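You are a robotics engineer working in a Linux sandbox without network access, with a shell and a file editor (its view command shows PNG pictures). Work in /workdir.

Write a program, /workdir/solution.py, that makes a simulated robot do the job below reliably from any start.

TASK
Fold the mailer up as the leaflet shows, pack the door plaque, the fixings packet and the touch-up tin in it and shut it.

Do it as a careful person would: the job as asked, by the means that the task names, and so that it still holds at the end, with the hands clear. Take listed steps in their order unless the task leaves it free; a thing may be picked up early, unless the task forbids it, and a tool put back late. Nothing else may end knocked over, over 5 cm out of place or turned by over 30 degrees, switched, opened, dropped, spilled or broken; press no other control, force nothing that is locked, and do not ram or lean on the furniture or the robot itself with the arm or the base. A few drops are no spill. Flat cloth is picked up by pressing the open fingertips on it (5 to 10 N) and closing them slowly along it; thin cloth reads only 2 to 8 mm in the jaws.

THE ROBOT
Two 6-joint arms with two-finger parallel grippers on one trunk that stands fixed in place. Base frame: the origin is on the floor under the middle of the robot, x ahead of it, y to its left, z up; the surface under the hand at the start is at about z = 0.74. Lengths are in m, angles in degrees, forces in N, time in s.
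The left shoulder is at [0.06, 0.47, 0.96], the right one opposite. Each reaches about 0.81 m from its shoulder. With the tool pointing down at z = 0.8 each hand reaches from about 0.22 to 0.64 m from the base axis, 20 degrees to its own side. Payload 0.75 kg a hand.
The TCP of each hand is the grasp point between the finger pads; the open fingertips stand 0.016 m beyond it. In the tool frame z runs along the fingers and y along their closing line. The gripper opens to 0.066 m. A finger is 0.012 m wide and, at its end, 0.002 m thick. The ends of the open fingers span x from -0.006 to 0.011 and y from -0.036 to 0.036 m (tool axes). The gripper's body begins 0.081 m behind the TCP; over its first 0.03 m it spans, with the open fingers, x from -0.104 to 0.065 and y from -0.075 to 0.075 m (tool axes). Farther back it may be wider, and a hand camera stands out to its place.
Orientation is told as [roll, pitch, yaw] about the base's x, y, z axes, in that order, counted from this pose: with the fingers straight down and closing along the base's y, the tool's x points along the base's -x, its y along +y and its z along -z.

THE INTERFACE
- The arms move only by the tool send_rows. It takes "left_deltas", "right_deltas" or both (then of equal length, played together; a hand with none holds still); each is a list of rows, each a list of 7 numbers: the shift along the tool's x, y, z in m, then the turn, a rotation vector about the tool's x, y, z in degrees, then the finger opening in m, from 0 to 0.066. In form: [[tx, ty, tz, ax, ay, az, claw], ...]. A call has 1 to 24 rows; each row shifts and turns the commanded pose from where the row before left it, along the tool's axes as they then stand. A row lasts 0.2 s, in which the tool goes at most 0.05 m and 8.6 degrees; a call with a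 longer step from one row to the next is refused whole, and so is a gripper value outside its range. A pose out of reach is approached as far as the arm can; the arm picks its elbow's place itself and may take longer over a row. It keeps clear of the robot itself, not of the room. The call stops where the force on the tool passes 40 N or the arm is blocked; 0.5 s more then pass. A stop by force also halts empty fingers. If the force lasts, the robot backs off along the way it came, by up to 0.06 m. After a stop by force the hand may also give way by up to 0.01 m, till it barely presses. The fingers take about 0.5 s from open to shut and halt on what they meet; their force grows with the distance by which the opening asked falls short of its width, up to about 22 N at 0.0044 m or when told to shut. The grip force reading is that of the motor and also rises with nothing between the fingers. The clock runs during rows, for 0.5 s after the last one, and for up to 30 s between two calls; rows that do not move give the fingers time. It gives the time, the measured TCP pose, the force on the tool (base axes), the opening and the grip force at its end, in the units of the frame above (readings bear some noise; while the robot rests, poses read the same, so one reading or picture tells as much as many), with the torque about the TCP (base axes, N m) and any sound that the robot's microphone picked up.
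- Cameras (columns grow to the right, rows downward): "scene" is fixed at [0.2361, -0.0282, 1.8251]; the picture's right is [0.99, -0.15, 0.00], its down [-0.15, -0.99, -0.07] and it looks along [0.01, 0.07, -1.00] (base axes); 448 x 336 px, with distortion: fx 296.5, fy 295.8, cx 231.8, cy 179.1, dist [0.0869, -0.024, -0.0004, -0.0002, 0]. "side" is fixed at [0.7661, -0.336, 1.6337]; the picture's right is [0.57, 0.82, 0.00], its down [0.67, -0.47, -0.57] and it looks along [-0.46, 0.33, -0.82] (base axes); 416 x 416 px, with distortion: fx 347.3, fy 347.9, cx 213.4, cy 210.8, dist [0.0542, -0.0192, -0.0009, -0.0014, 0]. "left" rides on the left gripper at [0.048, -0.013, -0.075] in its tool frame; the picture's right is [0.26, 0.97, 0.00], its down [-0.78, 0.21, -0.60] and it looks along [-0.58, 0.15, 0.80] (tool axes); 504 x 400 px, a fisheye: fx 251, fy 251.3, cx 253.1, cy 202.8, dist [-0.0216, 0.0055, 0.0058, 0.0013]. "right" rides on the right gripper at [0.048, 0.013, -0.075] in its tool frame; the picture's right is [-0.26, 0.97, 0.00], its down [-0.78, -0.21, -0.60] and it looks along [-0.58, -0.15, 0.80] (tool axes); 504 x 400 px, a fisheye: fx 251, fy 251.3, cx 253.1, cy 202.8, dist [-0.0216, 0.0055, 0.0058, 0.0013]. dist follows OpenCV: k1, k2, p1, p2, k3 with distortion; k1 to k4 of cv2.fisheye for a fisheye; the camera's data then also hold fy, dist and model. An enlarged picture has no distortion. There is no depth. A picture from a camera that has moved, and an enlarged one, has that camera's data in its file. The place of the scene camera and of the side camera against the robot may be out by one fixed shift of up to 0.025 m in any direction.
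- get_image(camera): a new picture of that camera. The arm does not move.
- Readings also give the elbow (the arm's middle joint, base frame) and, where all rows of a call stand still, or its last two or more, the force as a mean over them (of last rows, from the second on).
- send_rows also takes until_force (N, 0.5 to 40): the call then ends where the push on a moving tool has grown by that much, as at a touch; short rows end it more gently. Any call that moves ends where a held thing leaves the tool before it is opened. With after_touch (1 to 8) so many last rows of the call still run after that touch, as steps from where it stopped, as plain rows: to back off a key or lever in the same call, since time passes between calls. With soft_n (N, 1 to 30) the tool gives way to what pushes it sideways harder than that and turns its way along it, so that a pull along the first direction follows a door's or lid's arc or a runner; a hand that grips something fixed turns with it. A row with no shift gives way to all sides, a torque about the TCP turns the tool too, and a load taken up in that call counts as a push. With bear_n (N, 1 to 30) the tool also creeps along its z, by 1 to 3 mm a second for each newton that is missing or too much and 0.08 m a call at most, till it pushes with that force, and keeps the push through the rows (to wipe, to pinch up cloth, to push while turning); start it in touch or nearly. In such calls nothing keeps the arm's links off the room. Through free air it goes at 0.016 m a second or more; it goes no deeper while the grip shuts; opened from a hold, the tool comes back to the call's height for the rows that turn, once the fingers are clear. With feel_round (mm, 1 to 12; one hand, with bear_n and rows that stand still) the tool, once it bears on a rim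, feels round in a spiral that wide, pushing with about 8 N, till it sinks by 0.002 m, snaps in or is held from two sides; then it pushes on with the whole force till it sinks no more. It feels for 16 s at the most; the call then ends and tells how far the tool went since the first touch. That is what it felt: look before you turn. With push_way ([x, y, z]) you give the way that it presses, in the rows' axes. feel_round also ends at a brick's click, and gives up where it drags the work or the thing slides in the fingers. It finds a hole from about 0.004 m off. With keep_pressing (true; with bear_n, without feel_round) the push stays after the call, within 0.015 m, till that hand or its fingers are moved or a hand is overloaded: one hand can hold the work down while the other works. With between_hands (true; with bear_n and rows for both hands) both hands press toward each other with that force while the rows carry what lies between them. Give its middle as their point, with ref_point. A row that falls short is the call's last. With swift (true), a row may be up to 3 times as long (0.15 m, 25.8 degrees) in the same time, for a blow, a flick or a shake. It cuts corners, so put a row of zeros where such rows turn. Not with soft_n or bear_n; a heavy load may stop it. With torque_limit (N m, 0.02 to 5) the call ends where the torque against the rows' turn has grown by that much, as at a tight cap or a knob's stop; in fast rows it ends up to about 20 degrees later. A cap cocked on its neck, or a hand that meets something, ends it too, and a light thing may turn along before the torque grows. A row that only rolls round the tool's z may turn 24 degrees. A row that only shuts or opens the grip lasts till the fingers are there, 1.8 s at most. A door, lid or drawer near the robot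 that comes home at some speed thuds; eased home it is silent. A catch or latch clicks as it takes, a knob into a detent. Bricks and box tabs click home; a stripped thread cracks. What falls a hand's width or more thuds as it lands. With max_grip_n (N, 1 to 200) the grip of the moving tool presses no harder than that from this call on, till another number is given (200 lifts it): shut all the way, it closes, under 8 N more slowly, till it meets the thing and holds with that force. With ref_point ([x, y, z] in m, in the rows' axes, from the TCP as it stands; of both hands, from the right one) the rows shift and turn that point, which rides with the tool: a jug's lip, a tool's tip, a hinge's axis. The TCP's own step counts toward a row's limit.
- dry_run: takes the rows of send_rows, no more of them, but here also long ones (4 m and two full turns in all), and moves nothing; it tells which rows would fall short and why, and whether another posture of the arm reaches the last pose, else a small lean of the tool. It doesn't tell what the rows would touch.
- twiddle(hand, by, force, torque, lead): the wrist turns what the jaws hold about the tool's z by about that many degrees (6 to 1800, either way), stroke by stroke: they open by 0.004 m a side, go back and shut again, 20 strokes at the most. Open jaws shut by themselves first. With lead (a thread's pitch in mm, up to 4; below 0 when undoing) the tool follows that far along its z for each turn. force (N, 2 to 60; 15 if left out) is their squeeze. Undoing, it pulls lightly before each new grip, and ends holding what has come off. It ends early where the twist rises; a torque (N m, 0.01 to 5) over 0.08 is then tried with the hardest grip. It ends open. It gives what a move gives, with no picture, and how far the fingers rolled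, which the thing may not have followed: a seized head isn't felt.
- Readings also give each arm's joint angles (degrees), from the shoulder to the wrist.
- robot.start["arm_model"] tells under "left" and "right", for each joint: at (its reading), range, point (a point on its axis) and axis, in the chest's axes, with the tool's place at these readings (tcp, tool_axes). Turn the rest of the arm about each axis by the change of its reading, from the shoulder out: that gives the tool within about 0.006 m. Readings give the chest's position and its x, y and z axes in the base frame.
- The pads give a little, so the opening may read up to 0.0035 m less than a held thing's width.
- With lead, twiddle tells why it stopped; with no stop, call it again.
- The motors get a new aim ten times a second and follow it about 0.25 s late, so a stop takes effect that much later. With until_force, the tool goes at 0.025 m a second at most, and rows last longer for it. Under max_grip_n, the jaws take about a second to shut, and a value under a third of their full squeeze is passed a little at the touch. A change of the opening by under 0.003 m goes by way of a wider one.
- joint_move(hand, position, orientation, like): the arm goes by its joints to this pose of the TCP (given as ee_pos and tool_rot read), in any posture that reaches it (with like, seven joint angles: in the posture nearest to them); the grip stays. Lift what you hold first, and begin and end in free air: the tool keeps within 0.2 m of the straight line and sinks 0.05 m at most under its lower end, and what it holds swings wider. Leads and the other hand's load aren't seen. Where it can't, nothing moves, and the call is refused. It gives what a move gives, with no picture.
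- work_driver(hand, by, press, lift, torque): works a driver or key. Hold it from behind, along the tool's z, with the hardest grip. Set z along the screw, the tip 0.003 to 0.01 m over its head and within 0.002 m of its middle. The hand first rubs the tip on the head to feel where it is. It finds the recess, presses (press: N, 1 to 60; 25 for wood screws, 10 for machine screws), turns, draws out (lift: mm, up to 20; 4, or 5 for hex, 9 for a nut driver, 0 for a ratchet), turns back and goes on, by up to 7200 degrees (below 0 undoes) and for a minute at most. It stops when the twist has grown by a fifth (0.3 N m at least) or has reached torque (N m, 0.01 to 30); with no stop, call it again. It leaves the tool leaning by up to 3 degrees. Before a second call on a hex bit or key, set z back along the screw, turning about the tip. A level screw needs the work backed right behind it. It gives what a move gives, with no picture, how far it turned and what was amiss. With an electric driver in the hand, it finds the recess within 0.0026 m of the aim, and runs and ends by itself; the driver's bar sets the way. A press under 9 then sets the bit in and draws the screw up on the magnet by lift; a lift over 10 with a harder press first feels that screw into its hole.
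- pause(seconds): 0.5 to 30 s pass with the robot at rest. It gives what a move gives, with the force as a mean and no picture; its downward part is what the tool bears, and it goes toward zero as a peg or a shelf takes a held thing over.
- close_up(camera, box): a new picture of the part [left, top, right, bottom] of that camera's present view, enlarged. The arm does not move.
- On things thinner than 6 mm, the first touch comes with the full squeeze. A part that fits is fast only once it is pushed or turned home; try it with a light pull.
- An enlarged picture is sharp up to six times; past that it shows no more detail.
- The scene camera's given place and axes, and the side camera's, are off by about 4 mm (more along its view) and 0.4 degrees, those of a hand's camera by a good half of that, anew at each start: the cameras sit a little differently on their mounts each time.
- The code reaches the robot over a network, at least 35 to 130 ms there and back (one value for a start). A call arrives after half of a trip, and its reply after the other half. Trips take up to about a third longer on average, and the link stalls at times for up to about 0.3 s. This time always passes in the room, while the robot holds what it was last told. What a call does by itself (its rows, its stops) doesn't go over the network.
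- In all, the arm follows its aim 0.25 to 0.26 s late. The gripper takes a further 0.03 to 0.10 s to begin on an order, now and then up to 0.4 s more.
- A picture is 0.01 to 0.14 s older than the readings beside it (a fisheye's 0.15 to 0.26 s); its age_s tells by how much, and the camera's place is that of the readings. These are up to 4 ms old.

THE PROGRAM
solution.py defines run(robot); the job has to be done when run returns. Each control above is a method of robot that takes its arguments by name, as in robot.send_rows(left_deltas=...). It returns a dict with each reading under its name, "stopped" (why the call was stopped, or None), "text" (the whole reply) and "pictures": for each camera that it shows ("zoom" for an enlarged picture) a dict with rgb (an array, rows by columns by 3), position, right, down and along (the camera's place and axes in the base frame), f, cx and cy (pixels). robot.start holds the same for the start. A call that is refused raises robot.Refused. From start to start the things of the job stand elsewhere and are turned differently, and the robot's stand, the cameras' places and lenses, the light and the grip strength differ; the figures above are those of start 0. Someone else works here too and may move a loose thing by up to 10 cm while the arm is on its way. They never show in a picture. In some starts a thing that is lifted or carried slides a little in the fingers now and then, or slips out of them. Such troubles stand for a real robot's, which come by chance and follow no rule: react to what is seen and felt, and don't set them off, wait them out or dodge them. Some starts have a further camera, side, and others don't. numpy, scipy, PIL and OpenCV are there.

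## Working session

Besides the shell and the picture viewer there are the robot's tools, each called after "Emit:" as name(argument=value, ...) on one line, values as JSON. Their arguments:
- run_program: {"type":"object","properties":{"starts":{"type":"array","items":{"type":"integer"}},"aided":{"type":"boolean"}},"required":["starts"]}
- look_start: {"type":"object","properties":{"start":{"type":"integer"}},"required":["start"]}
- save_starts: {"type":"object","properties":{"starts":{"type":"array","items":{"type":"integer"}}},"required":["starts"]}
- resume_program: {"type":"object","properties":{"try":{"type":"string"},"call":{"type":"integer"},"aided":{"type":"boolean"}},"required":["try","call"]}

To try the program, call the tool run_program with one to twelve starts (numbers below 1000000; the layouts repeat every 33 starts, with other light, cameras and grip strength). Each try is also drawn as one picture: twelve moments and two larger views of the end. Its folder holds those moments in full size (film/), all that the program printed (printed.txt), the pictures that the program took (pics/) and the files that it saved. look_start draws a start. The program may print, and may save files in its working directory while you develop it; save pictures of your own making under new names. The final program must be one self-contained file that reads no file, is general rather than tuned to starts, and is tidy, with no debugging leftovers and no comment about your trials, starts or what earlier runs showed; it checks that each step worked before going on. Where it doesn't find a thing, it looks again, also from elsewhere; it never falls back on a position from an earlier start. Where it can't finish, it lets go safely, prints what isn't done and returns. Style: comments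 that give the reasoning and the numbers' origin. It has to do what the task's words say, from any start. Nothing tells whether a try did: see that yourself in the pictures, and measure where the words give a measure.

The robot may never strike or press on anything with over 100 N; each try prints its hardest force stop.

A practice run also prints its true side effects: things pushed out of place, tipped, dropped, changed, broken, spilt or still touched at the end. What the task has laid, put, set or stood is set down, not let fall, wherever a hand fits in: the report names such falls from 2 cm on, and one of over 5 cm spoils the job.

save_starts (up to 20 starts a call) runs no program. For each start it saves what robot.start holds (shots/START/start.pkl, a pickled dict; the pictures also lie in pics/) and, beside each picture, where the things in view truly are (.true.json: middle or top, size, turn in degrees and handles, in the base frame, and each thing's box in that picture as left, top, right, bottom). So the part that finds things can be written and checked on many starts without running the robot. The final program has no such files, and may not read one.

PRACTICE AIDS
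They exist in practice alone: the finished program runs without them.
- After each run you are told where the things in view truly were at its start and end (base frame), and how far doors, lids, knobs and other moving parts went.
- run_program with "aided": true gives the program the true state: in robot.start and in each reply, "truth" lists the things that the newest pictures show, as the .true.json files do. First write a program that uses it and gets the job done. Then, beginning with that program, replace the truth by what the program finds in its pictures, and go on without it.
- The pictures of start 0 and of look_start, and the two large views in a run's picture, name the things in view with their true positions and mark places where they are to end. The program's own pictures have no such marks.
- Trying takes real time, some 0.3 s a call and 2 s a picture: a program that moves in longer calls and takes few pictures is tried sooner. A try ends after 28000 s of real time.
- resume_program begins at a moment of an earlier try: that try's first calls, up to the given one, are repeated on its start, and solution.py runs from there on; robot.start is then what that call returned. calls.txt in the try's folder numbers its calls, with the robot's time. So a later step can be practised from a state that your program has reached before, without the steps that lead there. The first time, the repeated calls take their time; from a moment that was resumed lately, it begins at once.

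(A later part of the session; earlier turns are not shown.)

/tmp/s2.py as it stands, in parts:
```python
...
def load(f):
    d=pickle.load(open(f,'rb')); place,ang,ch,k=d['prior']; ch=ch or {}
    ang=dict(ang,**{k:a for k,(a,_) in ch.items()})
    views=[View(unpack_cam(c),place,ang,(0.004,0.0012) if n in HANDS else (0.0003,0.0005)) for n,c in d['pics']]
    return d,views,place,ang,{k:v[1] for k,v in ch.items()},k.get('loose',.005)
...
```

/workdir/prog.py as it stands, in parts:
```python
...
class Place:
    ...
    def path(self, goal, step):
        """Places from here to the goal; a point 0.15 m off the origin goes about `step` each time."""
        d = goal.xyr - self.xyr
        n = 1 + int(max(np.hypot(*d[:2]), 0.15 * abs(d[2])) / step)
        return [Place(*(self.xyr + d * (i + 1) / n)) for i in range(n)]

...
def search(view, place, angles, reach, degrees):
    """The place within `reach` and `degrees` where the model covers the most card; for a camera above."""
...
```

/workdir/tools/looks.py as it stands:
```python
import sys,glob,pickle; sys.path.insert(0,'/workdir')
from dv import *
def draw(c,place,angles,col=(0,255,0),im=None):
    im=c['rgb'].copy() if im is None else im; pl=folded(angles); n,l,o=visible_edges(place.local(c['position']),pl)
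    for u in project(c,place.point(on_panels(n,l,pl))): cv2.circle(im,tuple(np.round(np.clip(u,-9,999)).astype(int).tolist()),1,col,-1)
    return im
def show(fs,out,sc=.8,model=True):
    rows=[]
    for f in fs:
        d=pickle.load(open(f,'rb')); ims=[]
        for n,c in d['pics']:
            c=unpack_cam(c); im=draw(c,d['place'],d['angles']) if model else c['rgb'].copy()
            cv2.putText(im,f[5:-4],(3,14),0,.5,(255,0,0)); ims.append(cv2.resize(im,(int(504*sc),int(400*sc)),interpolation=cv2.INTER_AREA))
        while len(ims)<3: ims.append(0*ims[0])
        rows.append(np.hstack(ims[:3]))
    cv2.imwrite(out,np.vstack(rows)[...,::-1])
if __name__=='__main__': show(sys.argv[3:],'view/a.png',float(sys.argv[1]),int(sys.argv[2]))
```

```bash
cd /workdir; for s in 67 70 72 68; do echo "--- $s"; grep -E "^ +(>> )?(fold_ear|click_side)" runs/111_start$s/log.txt | head -24 | sed -E 's/(fold_ear|click_side)//; s/ (Rw|Lw|Rbe|Rfe|lid|tuck)=[-0-9.]+//g; s/ R\[[^F]*F\[[^]]*\]//' | cut -c1-200 ; done; python3 tools/looks.py 1 1 runs/111_start84/look022.pkl runs/111_start67/look019.pkl runs/111_start70/look024.pkl
```

```text
--- 67
    :1586 212s L[-132.6 -108.2   20.5] e[0,0,5] g40.2 F[-4,-7,7] Lfe=-12.7 back=88.8  [396,8]-98.0
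    :1587 213s L[-130.4 -107.1   16.9] e[2,1,1] g40.2 F[-4,-6,8] Lfe=-12.7 back=88.8  [396,8]-98.0
    :1587 214s L[-131.4 -108.    15.7] e[1,0,0] g40.2 F[-4,-9,6] Lfe=-12.7 back=88.8  [396,8]-98.0
    :1588 218s L[-94.3 -50.7  31.5] e[2,-1,-1] g57.2 F[-6,-11,7] Lfe=92.2 back=89.1 Lbe=0.2 front=86.2  [395,8]-98.0
    :1591 222s L[-62.6 -54.4  24.1] e[0,-2,-4] g8.6 F[-1,-4,5] Lfe=172 front=88.4 back=89.2 Lbe=0.2  [394,8]-97.0
    :1592 225s L[-63.4 -55.5  23.1] e[-1,-3,-5] g16.7 F[-3,-5,5] Lfe=162.7 front=84.1 back=89.2 Lbe=0.2  [393,8]-97.0
    :1593 226s L[-93.  -52.4  31.7] e[2,-3,1] g56.8 F[6,10,-11] Lfe=94.2 back=89.3 Lbe=0.2 front=79.3  [393,8]-97.0
    :1596 230s L[-103.3  -33.8   52.5] e[3,-2,1] g65.7 F[5,12,-11] Lfe=92.6 Lbe=0.2 back=89.2  [393,8]-97.0
    :1597 231s L[-125.6  -45.2   50.9] e[2,-2,1] g50.0 F[5,11,-10] Lfe=91.4 back=89.2 Lbe=0.2  [393,8]-97.0
    :1598 232s L[-170.8  -65.9   80.9] e[2,-2,2] g50.0 F[4,11,-10] back=89.2 Lfe=91.4  [393,8]-97.0
    :1586 236s L[-131.4   88.3   22.8] e[0,-4,-9] g39.9 F[-3,-13,9] Lbe=0.2 back=89.2  [393,8]-97.0
    :1587 237s L[-130.3   94.2   32.4] e[1,1,1] g39.9 F[0,0,-10] Lbe=0.2 back=89.2  [393,8]-97.0
    :1587 238s L[-129.7   92.4   31.8] e[2,0,0] g39.9 F[-2,-12,8] Lbe=0.2 back=89.2  [393,8]-97.0
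    :1587 239s L[-131.2   91.2   29.3] e[0,-1,-2] g39.9 F[3,15,-10] Lbe=0.2 back=89.3  [393,8]-97.0
    :1587 240s L[-131.9   93.6   31.6] e[0,1,0] g39.9 F[1,3,-10] Lbe=0.2 back=89.3  [393,8]-97.0
    :1588 243s L[-91.6  45.   35.8] e[3,-1,3] g60.8 F[-5,-3,-4] Lbe=93.5 Lfe=91.4 back=89.4  [392,7]-96.0
    :1591 247s L[-64.   48.8  33.2] e[2,-1,1] g14.7 F[-4,-4,5] Lbe=157.6 back=89.5 Lfe=91.3  [392,8]-96.0
    :1592 249s L[-64.   48.9  33.1] e[2,0,1] g14.7 F[-3,-3,4] Lbe=158.3 back=89.5 Lfe=91.3  [392,8]-96.0
    :1593 251s L[-93.5  45.7  33.4] e[0,0,0] g60.6 F[6,12,-12] Lbe=91.5 Lfe=91.3 back=89.5  [392,8]-96.0
    :1597 252s L[-126.9   40.6   49. ] e[0,0,1] g49.7 F[4,12,-11] Lbe=89.2 back=89.5 Lfe=91.3  [392,8]-96.0
    :1598 253s L[-171.1   60.2   78.4] e[1,-1,1] g49.7 F[0,-2,-9] back=89.5 Lbe=89.2  [392,8]-96.0
    :1643 275s L[-91.7   0.2  36.1] e[-1,-2,6] g9.2 F[-3,-6,26] Lfe=90 Lbe=90 back=88.1 front=76.3  [393,7]-96.0
   >> :1648 277.6 ['stopped in row 7 (left hand): the force on the tool passed its limit at 40 N (the readings are from after the ']
    :1648 278s L[-87.8  -6.3  34.7] e[0,-8,4] g8.7 F[7,4,3] Lfe=90 Lbe=89.9 back=88.2 front=77.1  [394,6]-96.0
--- 70
    :1586 222s L[-130.4 -106.6   10.1] e[2,3,3] g39.6 F[-3,-9,7] Lfe=-14.4 back=90.7  [404,7]-102.0
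    :1587 223s L[-130.7 -107.6    7.6] e[2,2,1] g39.3 F[4,7,4] Lfe=-14.4 back=90.7  [404,7]-102.0
    :1587 224s L[-131.  -107.8    7.5] e[1,2,1] g39.0 F[6,11,4] Lfe=-14.4 back=90.8  [404,7]-102.0
    :1587 225s L[-132.  -108.6    7.2] e[0,1,1] g39.0 F[8,7,3] Lfe=-14.4 back=90.8  [404,7]-102.0
    :1587 226s L[-131.8 -108.7    7.5] e[0,1,1] g39.0 F[5,9,6] Lfe=-14.4 back=90.8  [404,7]-102.0
    :1588 230s L[-95.  -56.   31.8] e[1,-1,-1] g57.0 F[-6,-12,7] Lfe=89.1 back=90.5 Lbe=0.2  [401,6]-100.0
    :1591 234s L[-64.5 -60.9  24.2] e[-2,-4,-4] g16.3 F[-2,-1,5] Lfe=165.1 front=73.2 back=90.7 Lbe=0.2  [401,6]-100.0
    :1592 237s L[-64.4 -61.3  23.8] e[-2,-4,-4] g16.3 F[-1,-2,4] Lfe=165.6 front=73 back=90.7 Lbe=0.2  [401,6]-100.0
    :1593 239s L[-96.4 -58.6  30.4] e[-2,-4,-1] g56.7 F[5,6,-9] Lfe=94.5 back=90.8 front=72.7 Lbe=0.2  [401,6]-100.0
    :1596 242s L[-107.3  -44.    52.1] e[-2,-3,-2] g66.2 F[6,13,-10] Lfe=94.6 back=90.8 Lbe=0.2  [400,6]-100.0
    :1597 243s L[-129.6  -55.5   50.2] e[-2,-4,-1] g50.1 F[4,12,-10] Lfe=94.3 back=90.8 Lbe=0.2  [401,6]-100.0
    :1598 244s L[-172.7  -80.5   74.1] e[0,-4,-2] g50.1 F[4,12,-10] back=90.8 Lfe=94.3  [401,6]-100.0
    :1586 249s L[-132.1   90.9   25.6] e[-1,-1,-7] g39.8 F[-4,-14,8] Lbe=0.2 back=90.9  [401,6]-101.0
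    :1587 250s L[-132.2   90.3   28.2] e[-1,-1,-5] g39.8 F[4,18,-10] Lbe=0.2 back=90.9  [401,6]-101.0
    :1587 251s L[-130.6   91.    34.2] e[1,0,1] g39.8 F[0,-4,-7] Lbe=0.2 back=90.9  [401,6]-101.0
    :1587 252s L[-131.3   92.4   34. ] e[0,1,1] g39.8 F[-2,-5,-6] Lbe=0.2 back=90.9  [401,6]-101.0
    :1587 253s L[-131.4   89.9   31.6] e[0,-2,-1] g39.8 F[0,2,4] Lbe=0.2 back=90.9  [401,6]-101.0
    :1588 257s L[-92.6  42.3  33. ] e[2,-3,0] g60.8 F[-1,6,-8] Lbe=92 Lfe=94.2 back=90.8  [400,6]-100.0
    :1591 260s L[-70.3  48.3  28.2] e[-4,0,-3] g14.9 F[-10,-15,6] Lbe=152.6 back=90.4 Lfe=94.1  [400,6]-100.0
    :1592 263s L[-70.2  48.8  28.2] e[-4,1,-3] g14.7 F[-9,-12,5] Lbe=152.9 back=90.4 Lfe=94.1  [400,6]-100.0
    :1593 265s L[-95.3  46.1  32.7] e[-2,1,0] g60.9 F[6,15,-11] Lbe=89.2 Lfe=94.1 back=90.5  [401,6]-100.0
    :1597 266s L[-127.4   39.1   48.1] e[-1,0,1] g49.9 F[5,15,-11] Lbe=87 Lfe=94.1 back=90.5  [401,6]-101.0
    :1598 267s L[-172.4   56.3   76.5] e[-1,-1,-1] g49.9 F[1,-4,-8] back=90.5 Lbe=87  [401,6]-101.0
    :1643 292s L[-89.6  -1.8  34.3] e[1,-4,4] g7.8 F[4,-2,19] Lfe=90 Lbe=89.9 back=89.5 front=79.3  [401,6]-102.0
--- 72
    :1586 185s L[-131.7 -110.9   17.3] e[1,-3,2] g39.9 F[-5,-9,7] Lfe=-12.3 back=87  [401,1]-98.0
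    :1587 186s L[-131.8 -106.4   15.4] e[1,2,0] g39.9 F[-3,-10,6] Lfe=-12.3 back=87  [401,1]-98.0
    :1587 187s L[-132.4 -107.7   14.6] e[0,0,-1] g39.9 F[3,4,2] Lfe=-12.3 back=87  [400,1]-98.0
    :1587 188s L[-132.5 -109.9   16.1] e[0,-2,1] g39.9 F[3,5,-10] Lfe=-12.3 back=87  [400,1]-98.0
    :1587 189s L[-131.9 -107.6   16.9] e[0,0,1] g39.9 F[-3,-7,7] Lfe=-12.3 back=87  [400,1]-98.0
    :1588 193s L[-92.6 -51.8  33.1] e[3,-2,1] g57.1 F[-7,-11,7] Lfe=92.3 back=87.1 Lbe=0.1 front=82.1  [399,0]-98.0
    :1591 197s L[-60.  -52.3  28.9] e[2,0,0] g14.9 F[0,5,4] Lfe=162.2 front=86.8 back=87.1 Lbe=0.1  [398,0]-97.0
    :1592 199s L[-59.8 -53.3  27.9] e[2,-1,-1] g16.2 F[0,0,3] Lfe=161.6 front=85.5 back=87.1 Lbe=0.1  [398,0]-97.0
    :1593 201s L[-94.7 -48.5  30.4] e[0,1,0] g56.6 F[6,11,-12] Lfe=92.9 back=87.1 Lbe=0.1 front=82.6  [398,0]-97.0
    :1596 205s L[-104.2  -29.8   51.8] e[2,2,0] g65.7 F[6,13,-10] Lfe=92.3 Lbe=0.1 back=87  [398,0]-97.0
    :1597 206s L[-127.2  -42.2   50.7] e[1,1,1] g49.6 F[4,9,-10] Lfe=92.3 back=87 Lbe=0.1  [398,0]-97.0
    :1598 207s L[-171.7  -62.1   77.3] e[1,2,-1] g49.6 F[4,11,-10] back=87 Lfe=92.3  [398,0]-97.0
    :1586 211s L[-129.9   89.9   26.1] e[1,-4,-4] g39.7 F[-4,-14,8] Lbe=0.1 back=87.1  [398,0]-97.0
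    :1587 212s L[-130.6   95.5   28.9] e[1,2,-1] g39.7 F[0,-1,-9] Lbe=0.1 back=87.1  [398,0]-97.0
    :1587 213s L[-132.1   94.1   29. ] e[-1,0,-1] g39.7 F[4,16,-11] Lbe=0.1 back=87.1  [398,0]-97.0
    :1587 214s L[-131.9   91.7   29.5] e[0,-2,-1] g39.7 F[1,5,-9] Lbe=0.1 back=87.1  [398,0]-97.0
    :1587 215s L[-131.3   92.1   28.4] e[0,-2,-2] g39.7 F[-4,-14,7] Lbe=0.1 back=87.1  [398,0]-97.0
    :1588 218s L[-91.7  46.9  36. ] e[3,0,3] g60.8 F[-4,-4,-3] Lbe=92.4 Lfe=92.3 back=87.1  [396,-1]-96.0
    :1591 222s L[-65.2  49.8  32.8] e[1,-1,1] g14.8 F[-7,-9,8] Lbe=156 back=87.1 Lfe=92.2  [397,-1]-96.0
    :1592 224s L[-65.   50.2  32.8] e[1,0,1] g14.6 F[-7,-7,7] Lbe=156.6 back=87.1 Lfe=92.2  [397,-1]-96.0
    :1593 226s L[-93.6  48.9  34.6] e[0,2,1] g60.6 F[6,14,-11] Lbe=90 Lfe=92.2 back=87  [397,-1]-96.0
    :1597 227s L[-126.4   45.1   49.4] e[0,2,1] g49.8 F[4,14,-11] Lbe=88.8 Lfe=92.2 back=87  [397,-1]-96.0
    :1598 228s L[-172.1   63.6   75. ] e[0,0,-2] g49.8 F[0,-3,-8] back=87 Lbe=88.8  [397,-1]-96.0
    :1643 250s L[-88.1  -1.4  35.8] e[2,-3,6] g13.9 F[-10,-13,27] Lfe=91.8 Lbe=92.1 back=86.2 front=85.5  [404,-1]-100.0
--- 68
    :1586 210s L[-130.  -104.7   20.4] e[2,3,5] g39.8 F[-4,-7,8] Lfe=-12.8 back=90.8  [396,6]-98.0
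    :1587 211s L[-131.  -106.    15.7] e[1,2,0] g39.8 F[0,4,4] Lfe=-12.8 back=90.8  [396,6]-97.0
    :1587 212s L[-131.7 -110.1   15.1] e[1,-2,-1] g39.8 F[0,-3,6] Lfe=-12.8 back=90.8  [396,6]-97.0
    :1587 213s L[-132.1 -109.6   14.8] e[0,-1,-1] g39.8 F[1,4,-9] Lfe=-12.8 back=90.8  [396,6]-97.0
    :1587 214s L[-131.7 -106.1   15.8] e[0,2,0] g39.8 F[1,5,-10] Lfe=-12.8 back=90.8  [396,6]-97.0
    :1588 217s L[-94.2 -50.6  32.6] e[2,-1,0] g56.8 F[-7,-10,7] Lfe=94.3 back=90.8 Lbe=0.1 front=86.2  [395,5]-97.0
    :1591 222s L[-61.9 -50.9  27.1] e[0,2,-1] g16.4 F[0,-2,4] Lfe=159.7 front=87.6 back=90.8 Lbe=0.1  [394,5]-96.0
    :1592 224s L[-61.8 -51.1  26.9] e[0,2,-2] g16.4 F[-1,-2,4] Lfe=160 front=87.5 back=90.8 Lbe=0.1  [394,5]-96.0
    :1593 226s L[-94.3 -48.8  31.5] e[1,0,1] g57.4 F[6,11,-9] Lfe=95.3 back=90.9 Lbe=0.1 front=81  [394,5]-96.0
    :1596 229s L[-105.2  -30.4   51.4] e[1,2,0] g65.6 F[6,11,-10] Lfe=92 Lbe=0.1 back=90.8  [394,5]-96.0
    :1597 231s L[-126.9  -41.7   52. ] e[1,1,2] g49.3 F[5,11,-10] Lfe=91.1 back=90.8 Lbe=0.1  [394,5]-96.0
    :1598 232s L[-172.5  -63.    79.3] e[0,1,1] g49.3 F[4,10,-10] back=90.8 Lfe=91.1  [394,5]-96.0
    :1586 236s L[-132.6   90.6   29.9] e[-1,-1,-3] g39.5 F[-4,-13,7] Lbe=0.1 back=90.8  [394,5]-96.0
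    :1587 237s L[-130.7   93.    33.4] e[1,1,1] g39.5 F[0,0,-8] Lbe=0.1 back=90.8  [394,5]-96.0
    :1587 238s L[-130.8   91.7   33.7] e[1,0,1] g39.5 F[5,13,-11] Lbe=0.1 back=90.8  [394,5]-96.0
    :1587 239s L[-130.8   89.8   29.9] e[1,-2,-3] g39.5 F[1,-2,5] Lbe=0.1 back=90.8  [394,5]-96.0
    :1587 240s L[-131.8   90.7   30.6] e[0,-1,-2] g39.5 F[2,10,-11] Lbe=0.1 back=90.8  [394,5]-96.0
    :1588 243s L[-92.8  44.7  35.5] e[2,-1,3] g60.5 F[-4,-5,-3] Lbe=94.4 Lfe=91.1 back=90.8  [392,4]-95.0
    :1591 247s L[-63.8  48.4  33.8] e[2,0,2] g14.4 F[-6,-9,7] Lbe=159.8 back=90.9 Lfe=91  [393,4]-96.0
    :1592 250s L[-63.7  48.7  33.6] e[2,0,2] g14.3 F[-4,-7,6] Lbe=160.5 back=90.9 Lfe=91  [393,5]-96.0
    :1593 251s L[-93.7  45.5  31.8] e[0,0,-1] g60.5 F[6,12,-11] Lbe=93.6 Lfe=91 back=90.9  [393,5]-96.0
    :1597 252s L[-126.7   40.7   47.3] e[0,1,0] g49.6 F[5,11,-11] Lbe=91.2 Lfe=91 back=90.9  [393,5]-96.0
    :1598 254s L[-171.8   59.9   75.9] e[0,1,-2] g49.6 F[1,-1,-9] back=90.9 Lbe=91.2  [393,5]-96.0
    :1643 276s L[-90.8   2.6  33.6] e[-1,0,4] g8.3 F[2,-1,21] Lfe=89.8 Lbe=89.8 back=88.8 front=81.7  [391,2]-95.0
```

View /workdir/view/a.png

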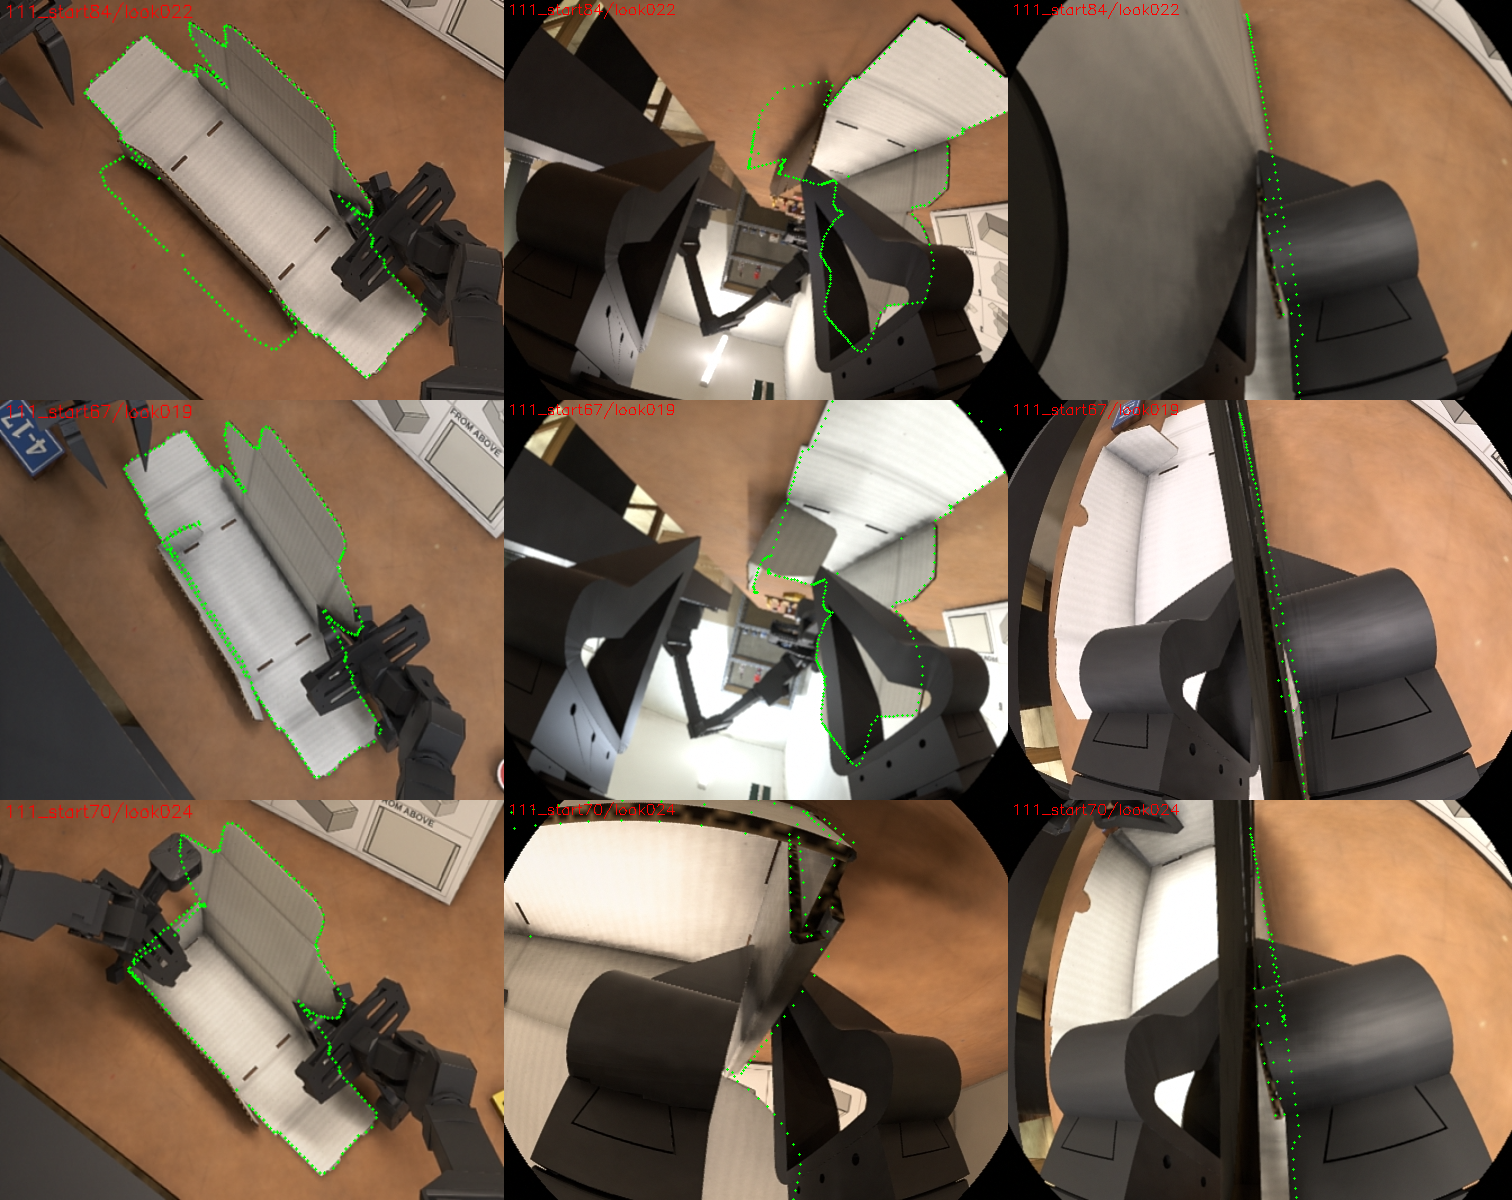

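```bash
cd /workdir; cat > /tmp/f2.py <<'EOF'
import sys; sys.path.insert(0,'/workdir')
from dv import *
for r in sorted(glob.glob('runs/%s_*'%sys.argv[1])):
    o=''
    for f in sorted(glob.glob(r+'/look*.pkl')):
        d=pickle.load(open(f,'rb')); w=d['where'].split(':')[0]
        if w in 'fold_ear hook_side roll_side click_side hand_over'.split() and 'right back ear' not in d['prior'][1]:
            o+=f" {w[:4]}:{d['prior'][1].get('front',0):.0f}"+(f"[{d['now']['front']:.0f}]" if 'front' in d['now'] else '')
    print(r[5:],o)
    L=[l for l in open(r+'/log.txt') if l.startswith('    ') and l.split()[0].startswith(('fold_ear','click_side'))]
    import re
    print('      ',' '.join(l.split()[0][-4:]+'='+re.search(r'front=([-0-9.]+)',l).group(1) for l in L if 'front=' in l)[:230])
EOF
python3 /tmp/f2.py 111; grep -n "" prog.py | sed -n '1586,1599p;1643,1656p' | cut -c1-110
```

```text
111_start67  fold:86[86] fold:86 fold:74 hook:74 roll:74[75] clic:75[76] clic:76[80] clic:81[81] clic:83 clic:83[82]
       1588=86.2 1591=88.4 1592=84.1 1593=79.3 1643=76.3 1648=77.1 1648=77.5 1648=77.8 1648=78.5 1648=78.7 1648=79.3 1648=79.7 1643=80.1 1648=80.3 1648=80.5 1648=80.7 1648=80.9 1643=80.9 1648=81 1648=81 1648=81.1 1648=81.2 1648=81.2 1648
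111_start68  fold:86[86] fold:85 fold:80 hook:80 roll:80[81] clic:81[82] clic:81[82] hand:82[82] fold:83[82]
       1588=86.2 1591=87.6 1592=87.5 1593=81 1643=81.7 1648=81.9 1648=82 1648=82.3 1653=82.4 1584=82.5 1584=82.5 1598=82.5 1584=82.5 1584=82.5 1586=82.5 1587=82.5 1587=82.5 1587=82.5 1587=82.5 1588=82.5 1591=83.7 1592=83.7 1593=83.7 1598
111_start69  fold:87[86] fold:86 fold:87 hook:87 roll:86[86] clic:86[86] clic:86[86] hand:86[86] fold:85[86]
       1588=86.2 1591=87.3 1592=85.8 1593=81.8 1643=86.1 1653=86.1 1584=86.1 1586=86.1 1587=86.1 1587=86.1 1587=86.1 1587=86.1 1588=86.1 1591=86.1 1592=86.1 1593=86.1 1597=86.1 1598=86.1 1584=86.1 1584=86.1 1586=86.1 1587=86.1 1587=86.1 
111_start70  fold:76 fold:79 fold:76 hook:77 roll:76[79] clic:78[79] clic:79[81] clic:80 clic:81 clic:81
       1591=73.2 1592=73 1593=72.7 1643=79.3 1648=79.8 1648=80.1 1648=80.3 1648=80.6 1643=80.7 1648=80.7 1648=80.8 1648=80.9 1648=81 1648=81 1648=81 1648=81.1 1648=81.1
111_start72  fold:86[82] fold:83 fold:86 hook:86 roll:85[86] clic:86[86] clic:86 hand:85[85] fold:85[85]
       1588=82.1 1591=86.8 1592=85.5 1593=82.6 1643=85.5 1648=85.4 1584=85.4 1586=85.4 1587=85.4 1587=85.4 1587=85.4 1587=85.4 1588=85.4 1593=85.4 1598=85.4 1584=85.4 1584=85.4 1586=85.4 1587=85.4 1587=85.4 1587=85.4 1588=85.4 1591=86.6 
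111_start76  fold:86[85] fold:84 fold:82 hook:82 roll:82[83] clic:83 clic:83 hand:83[83] fold:84[83]
       1588=84.8 1591=85.1 1592=84.8 1593=80.4 1648=83.3 1584=83.3 1598=83.3 1584=83.3 1584=83.3 1586=83.3 1587=83.3 1591=84.5 1592=84.5 1598=84.5 1648=84.5 1648=84.5
111_start77 
       
111_start79  fold:86[85] fold:85 fold:86 hook:86 roll:85[86] clic:86[86] clic:86 hand:86[86] fold:86[86]
       1588=84.9 1591=86.2 1592=85.5 1593=81.4 1643=86.1 1648=86.1 1584=86 1598=86 1584=86 1584=86 1586=86 1587=86 1587=86 1587=86 1587=86 1591=87.4 1592=87.4 1598=87.4
111_start81  fold:86[86] fold:86 fold:82 hook:82 roll:82[83] clic:83 clic:83 hand:83[83] fold:83[83]
       1588=86.3 1591=86.2 1592=86.1 1593=80.3 1648=83 1584=83 1598=83 1584=83 1584=83 1586=83 1587=83 1588=83 1591=84.3 1592=84.3 1593=84.3 1598=84.2
111_start82  fold:86[84] fold:84 fold:82 hook:82 roll:82[84] clic:84[84] clic:83 hand:83[84] fold:83[84]
       1588=84.4 1591=84.5 1592=84.3 1643=83.5 1648=83.5 1584=83.5 1598=83.5 1584=83.5 1584=83.5 1586=83.5 1587=83.5 1591=84.9 1592=84.9 1598=84.9
111_start84 
       
111_start85 
       
1586:                self.move({hand: [flap.at(95, 40, -10, 40), flap.at(70, 15, behind - 2, 40), flap.at(40, 
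1587:                self.body.settle(hand)
1588:                self.move({hand: [flap.bent(a) for a in (*np.linspace(start - 5, 40, 10), 50, 60, 70, 80,
1589:                if flap.free_wall:      # far from the holding hand, this push turns the mailer by some d
1590:                    self.look({name: (86, 6)})
1591:                self.move({hand: [flap.bent(a) for a in (*range(96, 127, 6), 134, 142, 150, most)] + [Non
1592:                self.body.pause(2)
1593:                self.move({hand: [flap.bent(a, 0) for a in (150, 138, 126, 114, 102, 90)]})
1594:                if flap.free_wall:      # the ear has bent its wall outward; the outer finger bends it ba
1595:                    back, forth = (flap.at(-12, 12, inward, 66) for inward in (60, 69))
1596:                    self.move({hand: [flap.at(10, 5, 44, 60), flap.at(10, 12, 59, 66), back, forth] + [No
1597:                self.move({hand: [flap.at(35, 15, 39, 50)]})
1598:            self.move({hand: [flap.at(80, 45, 20, 50)]})
1599:            if self.bent_to({name: (88, 8)}) > 82:
1643:                self.move({hand: ([pinch(0, 4), pinch(14), None] if rocked else [pinch(22, z=32, Y=-10), 
1644:                           + [pinch(0), None, None, pinch(0, 10)]})
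1645:                self.look()
1646:            if self.body.clicks == clicks:
1647:                with suppress(Blocked):
1648:                    self.move({hand: [pinch(0, 20, lean=7), pinch(0, 20, lean=-7), None]})
1649:            if self.body.clicks > clicks:
1650:                break
1651:        else:
1652:            raise Trouble(f"the {hand} wall's tabs do not click")
1653:        self.move({hand: [pinch(0, 4), pinch(20), None]})
1654:        self.locked.update({"front": (84.5, 1), f"{hand} outer": (90, 0.7), f"{hand} top": (83, 3), f"{ha
1655:                            f"{hand} back ear": (90, 0.5), f"{hand} front ear": (90, 0.5)})
1656:        self.look()
```

```bash
cd /workdir; for s in 68 79 72 76 82; do echo "--- $s"; grep -E "^ +(>> )?(tuck_in)" runs/111_start$s/log.txt | awk '!/:178[0-3]/' | head -$([ $s = 68 ] && echo 20 || echo 10) | sed -E 's/(tuck_in)//; s/ (Rbe|Rfe|Lbe|Lfe)=[-0-9.]+//g; s/ g[0-9.]+ F/ F/g' | cut -c1-210 ; done;  grep -n "" prog.py | sed -n '1784,1803p' | cut -c1-150
```

```text
--- 68
    :1785 618s L[ 23.9 -13.8 185.5] e[0,0,1] F[1,1,6] R[28.5 85.4 50.8] e[1,-2,-5] F[12,-22,6] tuck=46.8 back=82.8 lid=30.2 Rw=91 Lw=93.9  [367,-2]-87.0
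    :1786 619s L[ 23.  -13.8 184.1] e[0,0,0] F[-12,-10,0] R[26.5 88.8 55.5] e[-1,1,-1] F[-13,26,-9] tuck=48.1 back=82.8 lid=30.2 Rw=91 Lw=93.9  [367,-2]-87.0
    :1786 620s L[ 23.3 -13.6 184.3] e[0,0,0] F[-11,-10,0] R[28.5 85.6 57.4] e[0,-2,1] F[-6,8,-6] tuck=48.1 back=82.8 lid=30.2 Rw=91 Lw=93.9  [367,-2]-87.0
    :1786 621s L[ 23.4 -13.5 184.4] e[0,0,0] F[-11,-8,0] R[28.8 86.4 57.1] e[1,-1,1] F[-5,9,-6] tuck=48.1 back=82.8 lid=30.2 Rw=91 Lw=93.9  [367,-2]-87.0
    :1786 622s L[ 23.5 -13.3 184.4] e[0,0,0] F[-10,-8,1] R[28.  89.4 56. ] e[0,1,0] F[-1,5,4] tuck=48.1 back=82.8 lid=30.2 Rw=91 Lw=93.9  [367,-2]-87.0
    :1788 624s L[ 23.6 -17.8 151.5] e[0,1,6] F[-7,-5,12] R[29.2 71.1 55.8] e[1,5,0] F[-12,26,-10] tuck=61 back=82.8 lid=39.8 Rw=91 Lw=93.9 front=83.5 t4 [368,-4]-86.0
    :1793 625s L[ 28.8 -20.6 139.9] e[4,1,15] F[-2,-6,18] R[32.6 75.7 55.3] e[5,9,-1] F[-8,22,-10] tuck=61 back=82.8 lid=48.9 Rw=91 front=83.5 Lw=93.9 t7 [369,-9]-85.0
    :1793 626s L[ 27.6 -35.1 105. ] e[4,-15,-4] F[1,-15,18] R[41.9 86.9 54.4] e[14,20,-1] F[-3,25,-11] tuck=61 back=82.8 front=83.5 lid=76.2 Rw=91 Lw=93.9 t11 [380,-10]-91.0
    :1793 628s L[12.1 -8.7 86.3] e[-11,13,-10] F[3,-6,9] R[34.4 78.7 56.2] e[7,12,0] F[-5,20,-3] tuck=94.2 back=87.1 lid=64.1 front=89.7 Rw=90.9 Lw=93.8  [392,3]-98.0
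    :1793 630s L[ 20.6 -15.8  86.9] e[-3,7,1] F[-4,-2,7] R[30.9 74.3 56.5] e[3,8,1] F[-7,17,-8] tuck=95.3 back=87.3 lid=64 front=90.6 Rw=90.9 Lw=93.8  [384,1]-92.0
    :1797 632s L[ 18.  -20.9  68.3] e[-6,0,-12] F[-12,-6,6] R[29.1 72.2 57.4] e[1,6,1] F[-8,16,-6] tuck=56.8 lid=86.1 back=87.8 front=90.6 Rw=90.9 Lw=93.8  [382,2]-93.0
    :1798 634s L[ 18.8 -20.8  77.8] e[-5,11,3] F[-17,-6,23] R[26.8 77.1 56.6] e[-1,1,1] F[11,-21,5] lid=89.2 back=88.1 tuck=29.9 front=90.6 Rw=90.9 Lw=93.8  [382,2]-93.0
    :1800 637s L[ 18.9 -21.   77.5] e[-5,10,2] F[-15,-5,24] R[26.6 77.8 57. ] e[-1,2,1] F[8,-16,6] lid=89.3 back=88.4 tuck=26.9 front=90.6 Rw=90.9 Lw=93.8  [382,2]-93.0
    :1801 639s L[ 23.2 -27.6  96.9] e[-1,4,4] F[1,2,-8] R[26.6 78.  57. ] e[-1,2,1] F[7,-13,4] tuck=44.4 back=89.1 lid=72 Rw=90.9 front=90.6 Lw=93.8  [377,-2]-94.0
    :1802 642s L[-124.4  -31.5  194.4] e[1,0,1] F[11,10,-3] R[138.5  96.3  55.4] e[-1,0,-1] F[-7,21,-9] Rw=90.9 Lw=93.8 tuck=44.5 back=89.1 lid=54.4  [376,-2]-94.0
    :1803 645s L[-208.7   -0.7  142.2] e[1,-1,2] F[5,10,-8] R[210.8   2.4 141.4] e[1,2,1] F[-2,14,-6] Lw=93.8 Rw=90.9  [376,-2]-94.0
    :1785 651s L[ 23.3 -61.5 129.8] e[0,0,0] F[-1,-2,5] R[28.1 89.5 57.1] e[0,1,1] F[13,-16,5] tuck=44.5 back=89.1 lid=54.4 Rw=90.9 front=90.6 Lw=93.8  [376,-2]-94.0
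    :1786 652s L[ 23.2 -61.5 129.7] e[0,1,0] F[-1,-2,5] R[26.3 89.8 56.9] e[-2,2,1] F[4,-6,4] tuck=44.5 back=89.1 lid=54.4 Rw=90.9 front=90.6 Lw=93.8  [376,-2]-94.0
    :1786 653s L[ 23.1 -61.5 129.4] e[0,1,0] F[-1,-2,5] R[28.4 85.9 53.4] e[0,-2,-3] F[-4,6,3] tuck=44.5 back=89.1 lid=54.4 Rw=90.9 front=90.6 Lw=93.8  [376,-2]-94.0
    :1786 654s L[ 22.8 -61.5 129.6] e[-1,1,0] F[-1,-2,5] R[27.4 86.7 57.8] e[-1,-1,2] F[-1,4,-7] tuck=44.5 back=89.1 lid=54.4 Rw=90.9 front=90.6 Lw=93.8  [376,-2]-94.0
--- 79
    :1785 606s L[ 25.1 -12.3 194.4] e[2,-1,3] F[2,2,6] R[25.5 85.4 52.2] e[-3,-2,-4] F[13,-19,6] tuck=41.7 back=83.6 lid=29.5 Rw=91.9 Lw=93.4  [368,2]-89.0
    :1786 607s L[ 23.8 -12.2 190.5] e[0,-1,-1] F[2,1,6] R[27.6 87.3 48.6] e[-1,-1,-7] F[-14,23,-10] tuck=41.7 back=83.6 lid=29.5 Rw=91.9 Lw=93.4  [368,2]-89.0
    :1786 608s L[ 22.1 -11.2 191. ] e[-1,0,0] F[13,9,-5] R[26.7 86.8 56. ] e[-1,-1,0] F[-14,21,-9] tuck=42.5 back=83.5 lid=29.5 Rw=91.9 Lw=93.4  [368,2]-89.0
    :1786 609s L[ 23.9 -10.6 192.2] e[0,1,1] F[-13,-10,1] R[28.9 87.4 56.6] e[1,0,1] F[-1,0,-7] tuck=42.5 back=83.5 lid=29.5 Rw=91.9 Lw=93.4  [368,2]-89.0
    :1786 610s L[ 23.6 -10.5 190.7] e[0,1,-1] F[-5,-3,2] R[27.  88.3 55.4] e[-1,0,-1] F[13,-20,5] tuck=42.5 back=83.5 lid=29.5 Rw=91.9 Lw=93.4  [368,2]-89.0
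    :1788 612s L[ 24.2 -14.8 153.6] e[0,4,7] F[0,-1,16] R[29.  68.8 55.6] e[1,3,0] F[-12,24,-10] tuck=51.2 back=83.4 lid=35 Rw=91.9 Lw=93.4 front=85.4 t2 [367,-1]-88.0
    :1793 613s L[ 27.6 -18.4 143.2] e[3,3,18] F[-1,-4,20] R[31.8 72.4 54.9] e[4,6,-1] F[-10,22,-12] tuck=51.2 back=83.4 lid=43.2 Rw=91.9 front=85.4 Lw=93.4 t4 [368,-4]-88.0
    :1793 614s L[ 24.6 -33.2  97.6] e[1,-13,-11] F[3,-11,13] R[39.1 82.1 54.6] e[11,16,-1] F[-7,23,-12] tuck=52.3 back=83.4 lid=68.7 Rw=91.9 front=85.4 Lw=93.4  [386,-5]-94.0
    :1793 616s L[ 25.4 -19.3 101.9] e[1,2,5] F[6,-9,13] R[39.2 82.2 54.7] e[11,16,-1] F[-4,21,-11] tuck=73 back=83.4 lid=60.6 Rw=91.9 front=85.4 Lw=93.4  [386,-5]-94.0
    :1793 617s L[ 25.3 -20.2  97.3] e[1,3,11] F[-2,-11,20] R[39.2 82.1 54.6] e[11,16,-1] F[-5,21,-12] tuck=74 back=83.4 lid=63 Rw=91.9 front=85.4 Lw=93.4  [386,-5]-94.0
--- 72
    :1785 608s L[ 23.7   1.  196.8] e[0,1,2] F[1,2,5] R[27.6 84.1 49.9] e[0,-4,-6] F[11,-17,7] tuck=52.2 back=83.6 lid=32.7 Rw=91.5 Lw=92.7  [370,1]-90.0
    :1786 609s L[ 22.9   0.8 194.3] e[0,1,-1] F[2,4,7] R[27.5 86.9 50.5] e[-1,-1,-6] F[-3,6,-7] tuck=52.2 back=83.6 lid=32.7 Rw=91.5 Lw=92.7  [370,1]-90.0
    :1786 610s L[ 23.4  -0.9 196.3] e[0,-1,1] F[13,13,-2] R[28.5 88.4 55.1] e[0,0,-1] F[-10,15,-9] tuck=52.2 back=83.6 lid=32.7 Rw=91.5 Lw=92.7  [370,1]-90.0
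    :1786 611s L[ 23.3  -0.6 196.5] e[0,-1,1] F[-11,-11,-1] R[27.6 87.9 57.3] e[0,0,1] F[-9,15,-9] tuck=52.2 back=83.6 lid=32.7 Rw=91.5 Lw=92.7  [370,1]-90.0
    :1786 612s L[ 22.2  -0.4 195.1] e[-1,-1,0] F[-12,-10,0] R[28.  88.1 54.4] e[0,0,-2] F[7,-11,6] tuck=52.2 back=83.6 lid=32.7 Rw=91.5 Lw=92.7  [370,1]-90.0
    :1788 614s L[ 20.9 -17.7 139.9] e[-3,2,-6] F[5,3,6] R[27.7 66.6 56.5] e[0,1,1] F[-11,18,-9] tuck=75.8 back=83.6 lid=44.9 Rw=91.5 Lw=92.7 front=85.8  [370,1]-90.0
    :1793 615s L[ 20.5 -17.8 120.7] e[-3,4,-4] F[3,1,7] R[27.6 66.6 56.7] e[0,1,1] F[-10,17,-9] tuck=88 back=83.6 lid=52.6 Rw=91.5 front=85.8 Lw=92.7  [372,1]-90.0
    :1793 616s L[ 23.5 -17.4 111.2] e[-1,2,2] F[1,-2,7] R[27.6 66.9 56.9] e[0,1,1] F[-9,17,-9] tuck=95 back=83.6 lid=56.8 Rw=91.5 front=85.8 Lw=92.7  [373,1]-90.0
    :1793 617s L[ 24.8 -20.7  97.6] e[1,1,1] F[3,-1,6] R[27.7 67.1 56.9] e[0,1,1] F[-9,16,-7] tuck=95.5 lid=64.3 back=83.6 Rw=91.5 front=85.8 Lw=92.7  [373,1]-90.0
    :1793 618s L[ 25.6 -23.6  85.9] e[2,0,0] F[2,-1,5] R[27.7 67.1 57.1] e[0,1,1] F[-8,15,-8] tuck=94.7 lid=69.8 back=83.6 front=85.8 Rw=91.5 Lw=92.7  [373,1]-90.0
--- 76
    :1785 651s L[ 22.6 -11.  187.3] e[-1,2,2] F[2,2,6] R[24.4 86.8 53.3] e[-4,-1,-3] F[13,-19,7] tuck=43.7 back=83.3 lid=29.8 Rw=92.5 Lw=93.3  [373,-2]-90.0
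    :1786 652s L[ 24.  -13.5 185.9] e[1,-1,0] F[0,4,6] R[25.3 87.2 53.5] e[-3,-1,-3] F[-15,24,-9] tuck=45.8 back=83.3 lid=29.8 Rw=92.5 Lw=93.3  [373,-2]-90.0
    :1786 653s L[ 24.2 -13.7 185.7] e[1,-1,0] F[-1,-1,4] R[29.5 88.6 53.2] e[1,1,-3] F[-11,17,-9] tuck=46.1 back=83.3 lid=29.8 Rw=92.5 Lw=93.3  [373,-2]-90.0
    :1786 654s L[ 20.8 -10.1 184.5] e[-2,3,-1] F[-1,-3,3] R[28.2 84.9 57.1] e[0,-3,1] F[-3,5,-8] tuck=46.3 back=83.3 lid=29.8 Rw=92.5 Lw=93.3  [373,-2]-90.0
    :1786 655s L[ 24.  -13.8 185.2] e[1,-1,0] F[2,1,5] R[26.2 87.3 56.2] e[-2,-1,0] F[13,-21,7] tuck=47.2 back=83.3 lid=29.9 Rw=92.5 Lw=93.3  [373,-2]-90.0
    :1788 657s L[ 21.6 -17.1 141.4] e[-2,2,-5] F[2,2,7] R[28.2 67.5 56.1] e[0,2,0] F[-13,21,-10] tuck=77.1 back=83.3 lid=42.3 Rw=92.5 Lw=93.3 front=84.4  [373,-2]-90.0
    :1793 658s L[ 20.9 -18.2 122.2] e[-3,4,-3] F[3,1,8] R[28.1 67.4 56.3] e[0,1,0] F[-11,19,-9] tuck=89.7 back=83.3 lid=49.3 Rw=92.5 front=84.4 Lw=93.2  [374,-2]-90.0
    :1793 660s L[ 22.8 -16.4 109.6] e[-1,3,1] F[2,1,7] R[28.2 67.5 56.4] e[0,2,0] F[-11,19,-10] tuck=97.8 back=83.3 lid=54.7 Rw=92.5 front=84.4 Lw=93.2  [376,-2]-89.0
    :1793 661s L[ 24.5 -21.1  98.3] e[0,0,2] F[3,0,6] R[28.2 67.8 56.5] e[0,2,1] F[-9,17,-9] tuck=97.2 back=83.3 lid=60.3 Rw=92.5 front=84.4 Lw=93.2  [376,-2]-89.0
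    :1793 662s L[ 24.3 -23.1  86.8] e[0,0,1] F[2,-1,6] R[27.9 67.5 57. ] e[0,1,1] F[-9,16,-8] tuck=96.8 lid=66.6 back=83.3 front=84.4 Rw=92.5 Lw=93.2  [376,-2]-89.0
--- 82
    :1785 597s L[ 22.  -12.5 190.5] e[-1,0,1] F[1,2,5] R[28.2 86.3 50.7] e[0,-2,-5] F[12,-18,6] tuck=42.7 back=85.5 lid=28.1 Rw=92.9 Lw=96.6  [370,3]-89.0
    :1786 598s L[ 23.9 -13.9 189.6] e[1,-1,0] F[2,2,6] R[26.9 89.  55.4] e[-1,1,-1] F[2,-4,-8] tuck=42.7 back=85.5 lid=28.1 Rw=92.9 Lw=96.6  [370,3]-89.0
    :1786 599s L[ 21.6 -11.3 187.1] e[-2,1,-2] F[-3,-2,3] R[27.2 88.3 58.1] e[-1,0,2] F[-12,19,-7] tuck=42.7 back=85.5 lid=28.1 Rw=92.9 Lw=96.6  [370,3]-89.0
    :1786 600s L[ 24.6 -11.4 192.4] e[1,1,3] F[0,1,-7] R[27.9 87.4 57.6] e[0,0,2] F[-11,15,-8] tuck=42.7 back=85.5 lid=28.1 Rw=92.9 Lw=96.6  [370,3]-89.0
    :1786 601s L[ 22.7 -14.  188.8] e[-1,-1,-1] F[2,2,4] R[28.9 87.2 53.5] e[1,-1,-2] F[2,-3,5] tuck=42.7 back=85.5 lid=28.1 Rw=92.9 Lw=96.6  [370,3]-89.0
    :1788 603s L[ 21.  -18.4 142.2] e[-3,1,-4] F[3,2,6] R[29.2 65.9 54.2] e[1,0,-2] F[-12,21,-10] tuck=79.5 back=85.5 lid=38.8 Rw=92.8 Lw=96.5 front=84.7  [370,3]-89.0
    :1793 604s L[ 20.1 -18.2 121.2] e[-4,4,-3] F[2,0,8] R[29.2 65.9 54.4] e[1,0,-2] F[-11,19,-8] tuck=91.7 back=85.5 lid=46.8 Rw=92.8 front=84.7 Lw=96.5  [373,3]-89.0
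    :1793 605s L[ 22.5 -17.2 111.3] e[-2,2,2] F[1,-1,8] R[29.2 66.1 54.7] e[1,0,-1] F[-10,18,-9] tuck=99.7 back=85.5 lid=50.6 Rw=92.8 front=84.7 Lw=96.5  [373,3]-89.0
    :1793 606s L[ 24.  -21.8  97. ] e[0,0,1] F[-1,-2,5] R[29.4 66.2 55. ] e[1,0,-1] F[-9,16,-8] tuck=99.7 lid=57.5 back=85.5 Rw=92.8 front=84.7 Lw=96.5  [373,3]-89.0
    :1793 608s L[ 24.1 -22.4  88.3] e[0,1,2] F[2,0,5] R[29.5 66.2 55.3] e[1,0,-1] F[-8,15,-8] tuck=99.7 lid=61.4 back=85.5 front=84.7 Rw=92.8 Lw=96.5  [373,3]-89.0
1784:        with self.guarded("left"):
1785:            self.move({"left": [on_tuck(lid, tuck, 4, 20, 44, 0, gap=5)], "right": [backstop(22)]}, free=True)
1786:            self.body.settle(*HANDS)
1787:            # From about 45 degrees on the push turns backward, so the other hand then backs the mailer.
1788:            self.move({"left": [on_tuck(lid + 2, tuck + 4, 4, 20, 44, 0.5), pressed(30, tuck + 9, 4, 30, 41),
1789:                                pressed(36, max(61, tuck + 11), 8, 50, 36), pressed(45, max(68, tuck + 14), 14, 66, 32), None],
1790:                       "right": [None, backstop(12), backstop(3), backstop(0)]})
1791:            extra = np.zeros(3)
1792:            for pair in (((49, 76, 18), (52, 84, 22)), ((55, 91, 25), (58, 97, 28)), ((62, 99, 30), (65, 99, 31)), ((68, 99, 32), (71, 98, 33))):
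1793:                self.move({"left": [pressed(*a, 66, 30, 0.8, extra=extra) for a in pair] + [None]})
1794:                extra = extra - 400 * self.body.error("left") @ self.place.R       # 0.4 N for each mm that the hand is off
1795:            force = self.held_at("left").push
1796:            # The hand pitches back, so that its far finger takes the lid over as the near one leaves the tuck.
1797:            self.move({"left": [hand((-51, 69), 26, force), hand((-51, 70), 20, 0.7 * force - 3 * EZ), hand((-53, 73), 13, (0, 1, -7)), None]})
1798:            self.move({"left": [hand((-56, 76), 5, -9 * EZ), hand((-60, 79), -3, -11 * EZ), hand((-64, 82), -12, -14 * EZ), None, None],
1799:                       "right": [backstop(2), backstop(10)]})
1800:            self.body.pause(3)
1801:            self.move({"left": [hand((-64, z), -12) for z in (84, 100)]})
1802:        self.move({"left": [hand((-64, 200), -12), shifted(hand((-64, 200), -12), -150, 0, 0)], "right": [backstop(22, 60), backstop(30, 140)]})
1803:        self.look_at_lid((96, 82), (55, 56), (32, 52))
```

```bash
cd /workdir; tail -8 runs/111_start77/log.txt | cut -c1-400; tail -3 runs/111_start77/calls.txt | cut -c1-900; cat /tmp/e4.py | head -80
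```

```text
    ~~~~~~~~~^^^^^^^^^^^^
  File "/workdir/prog.py", line 345, in send
    return self.go_on(plan, owner[k:], reply, eased)
           ~~~~~~~~~~^^^^^^^^^^^^^^^^^^^^^^^^^^^^^^^
  File "/workdir/prog.py", line 358, in go_on
    raise Blocked(why)

wall 187 {'send_rows': 106, 'close_up': 7, 'get_image': 63}
67 101.2 s close_up
68 101.3 s get_image
69 101.4 s get_image
import sys; sys.path.insert(0,'/workdir')
from dry2 import *
j=Dry(); j.thr=-99; j.stand_back(); j.place=Place(.33,.05,-1.4); j.drag_blank(); j.body.error=lambda h:np.zeros(3); j.white={'left':0,'right':0}
j.WALL_SPOT=(0.388,0.005,-97)
j.items=dict(zip(ITEMS,[Place(.298,.356,.4),Place(.5,-.358,2.6),Place(.384,-.418,0)]))
for n in 'pry_wing lift_back pinch_back carry_forward crease_front raise_front left_side hand_over right_side crease_tuck right_wing left_wing pack_items shut_lid stand_back'.split():
    j.thr=3; j.card=n in('left_wing','pack_items','shut_lid'); print('--',n); getattr(j,n)()
```

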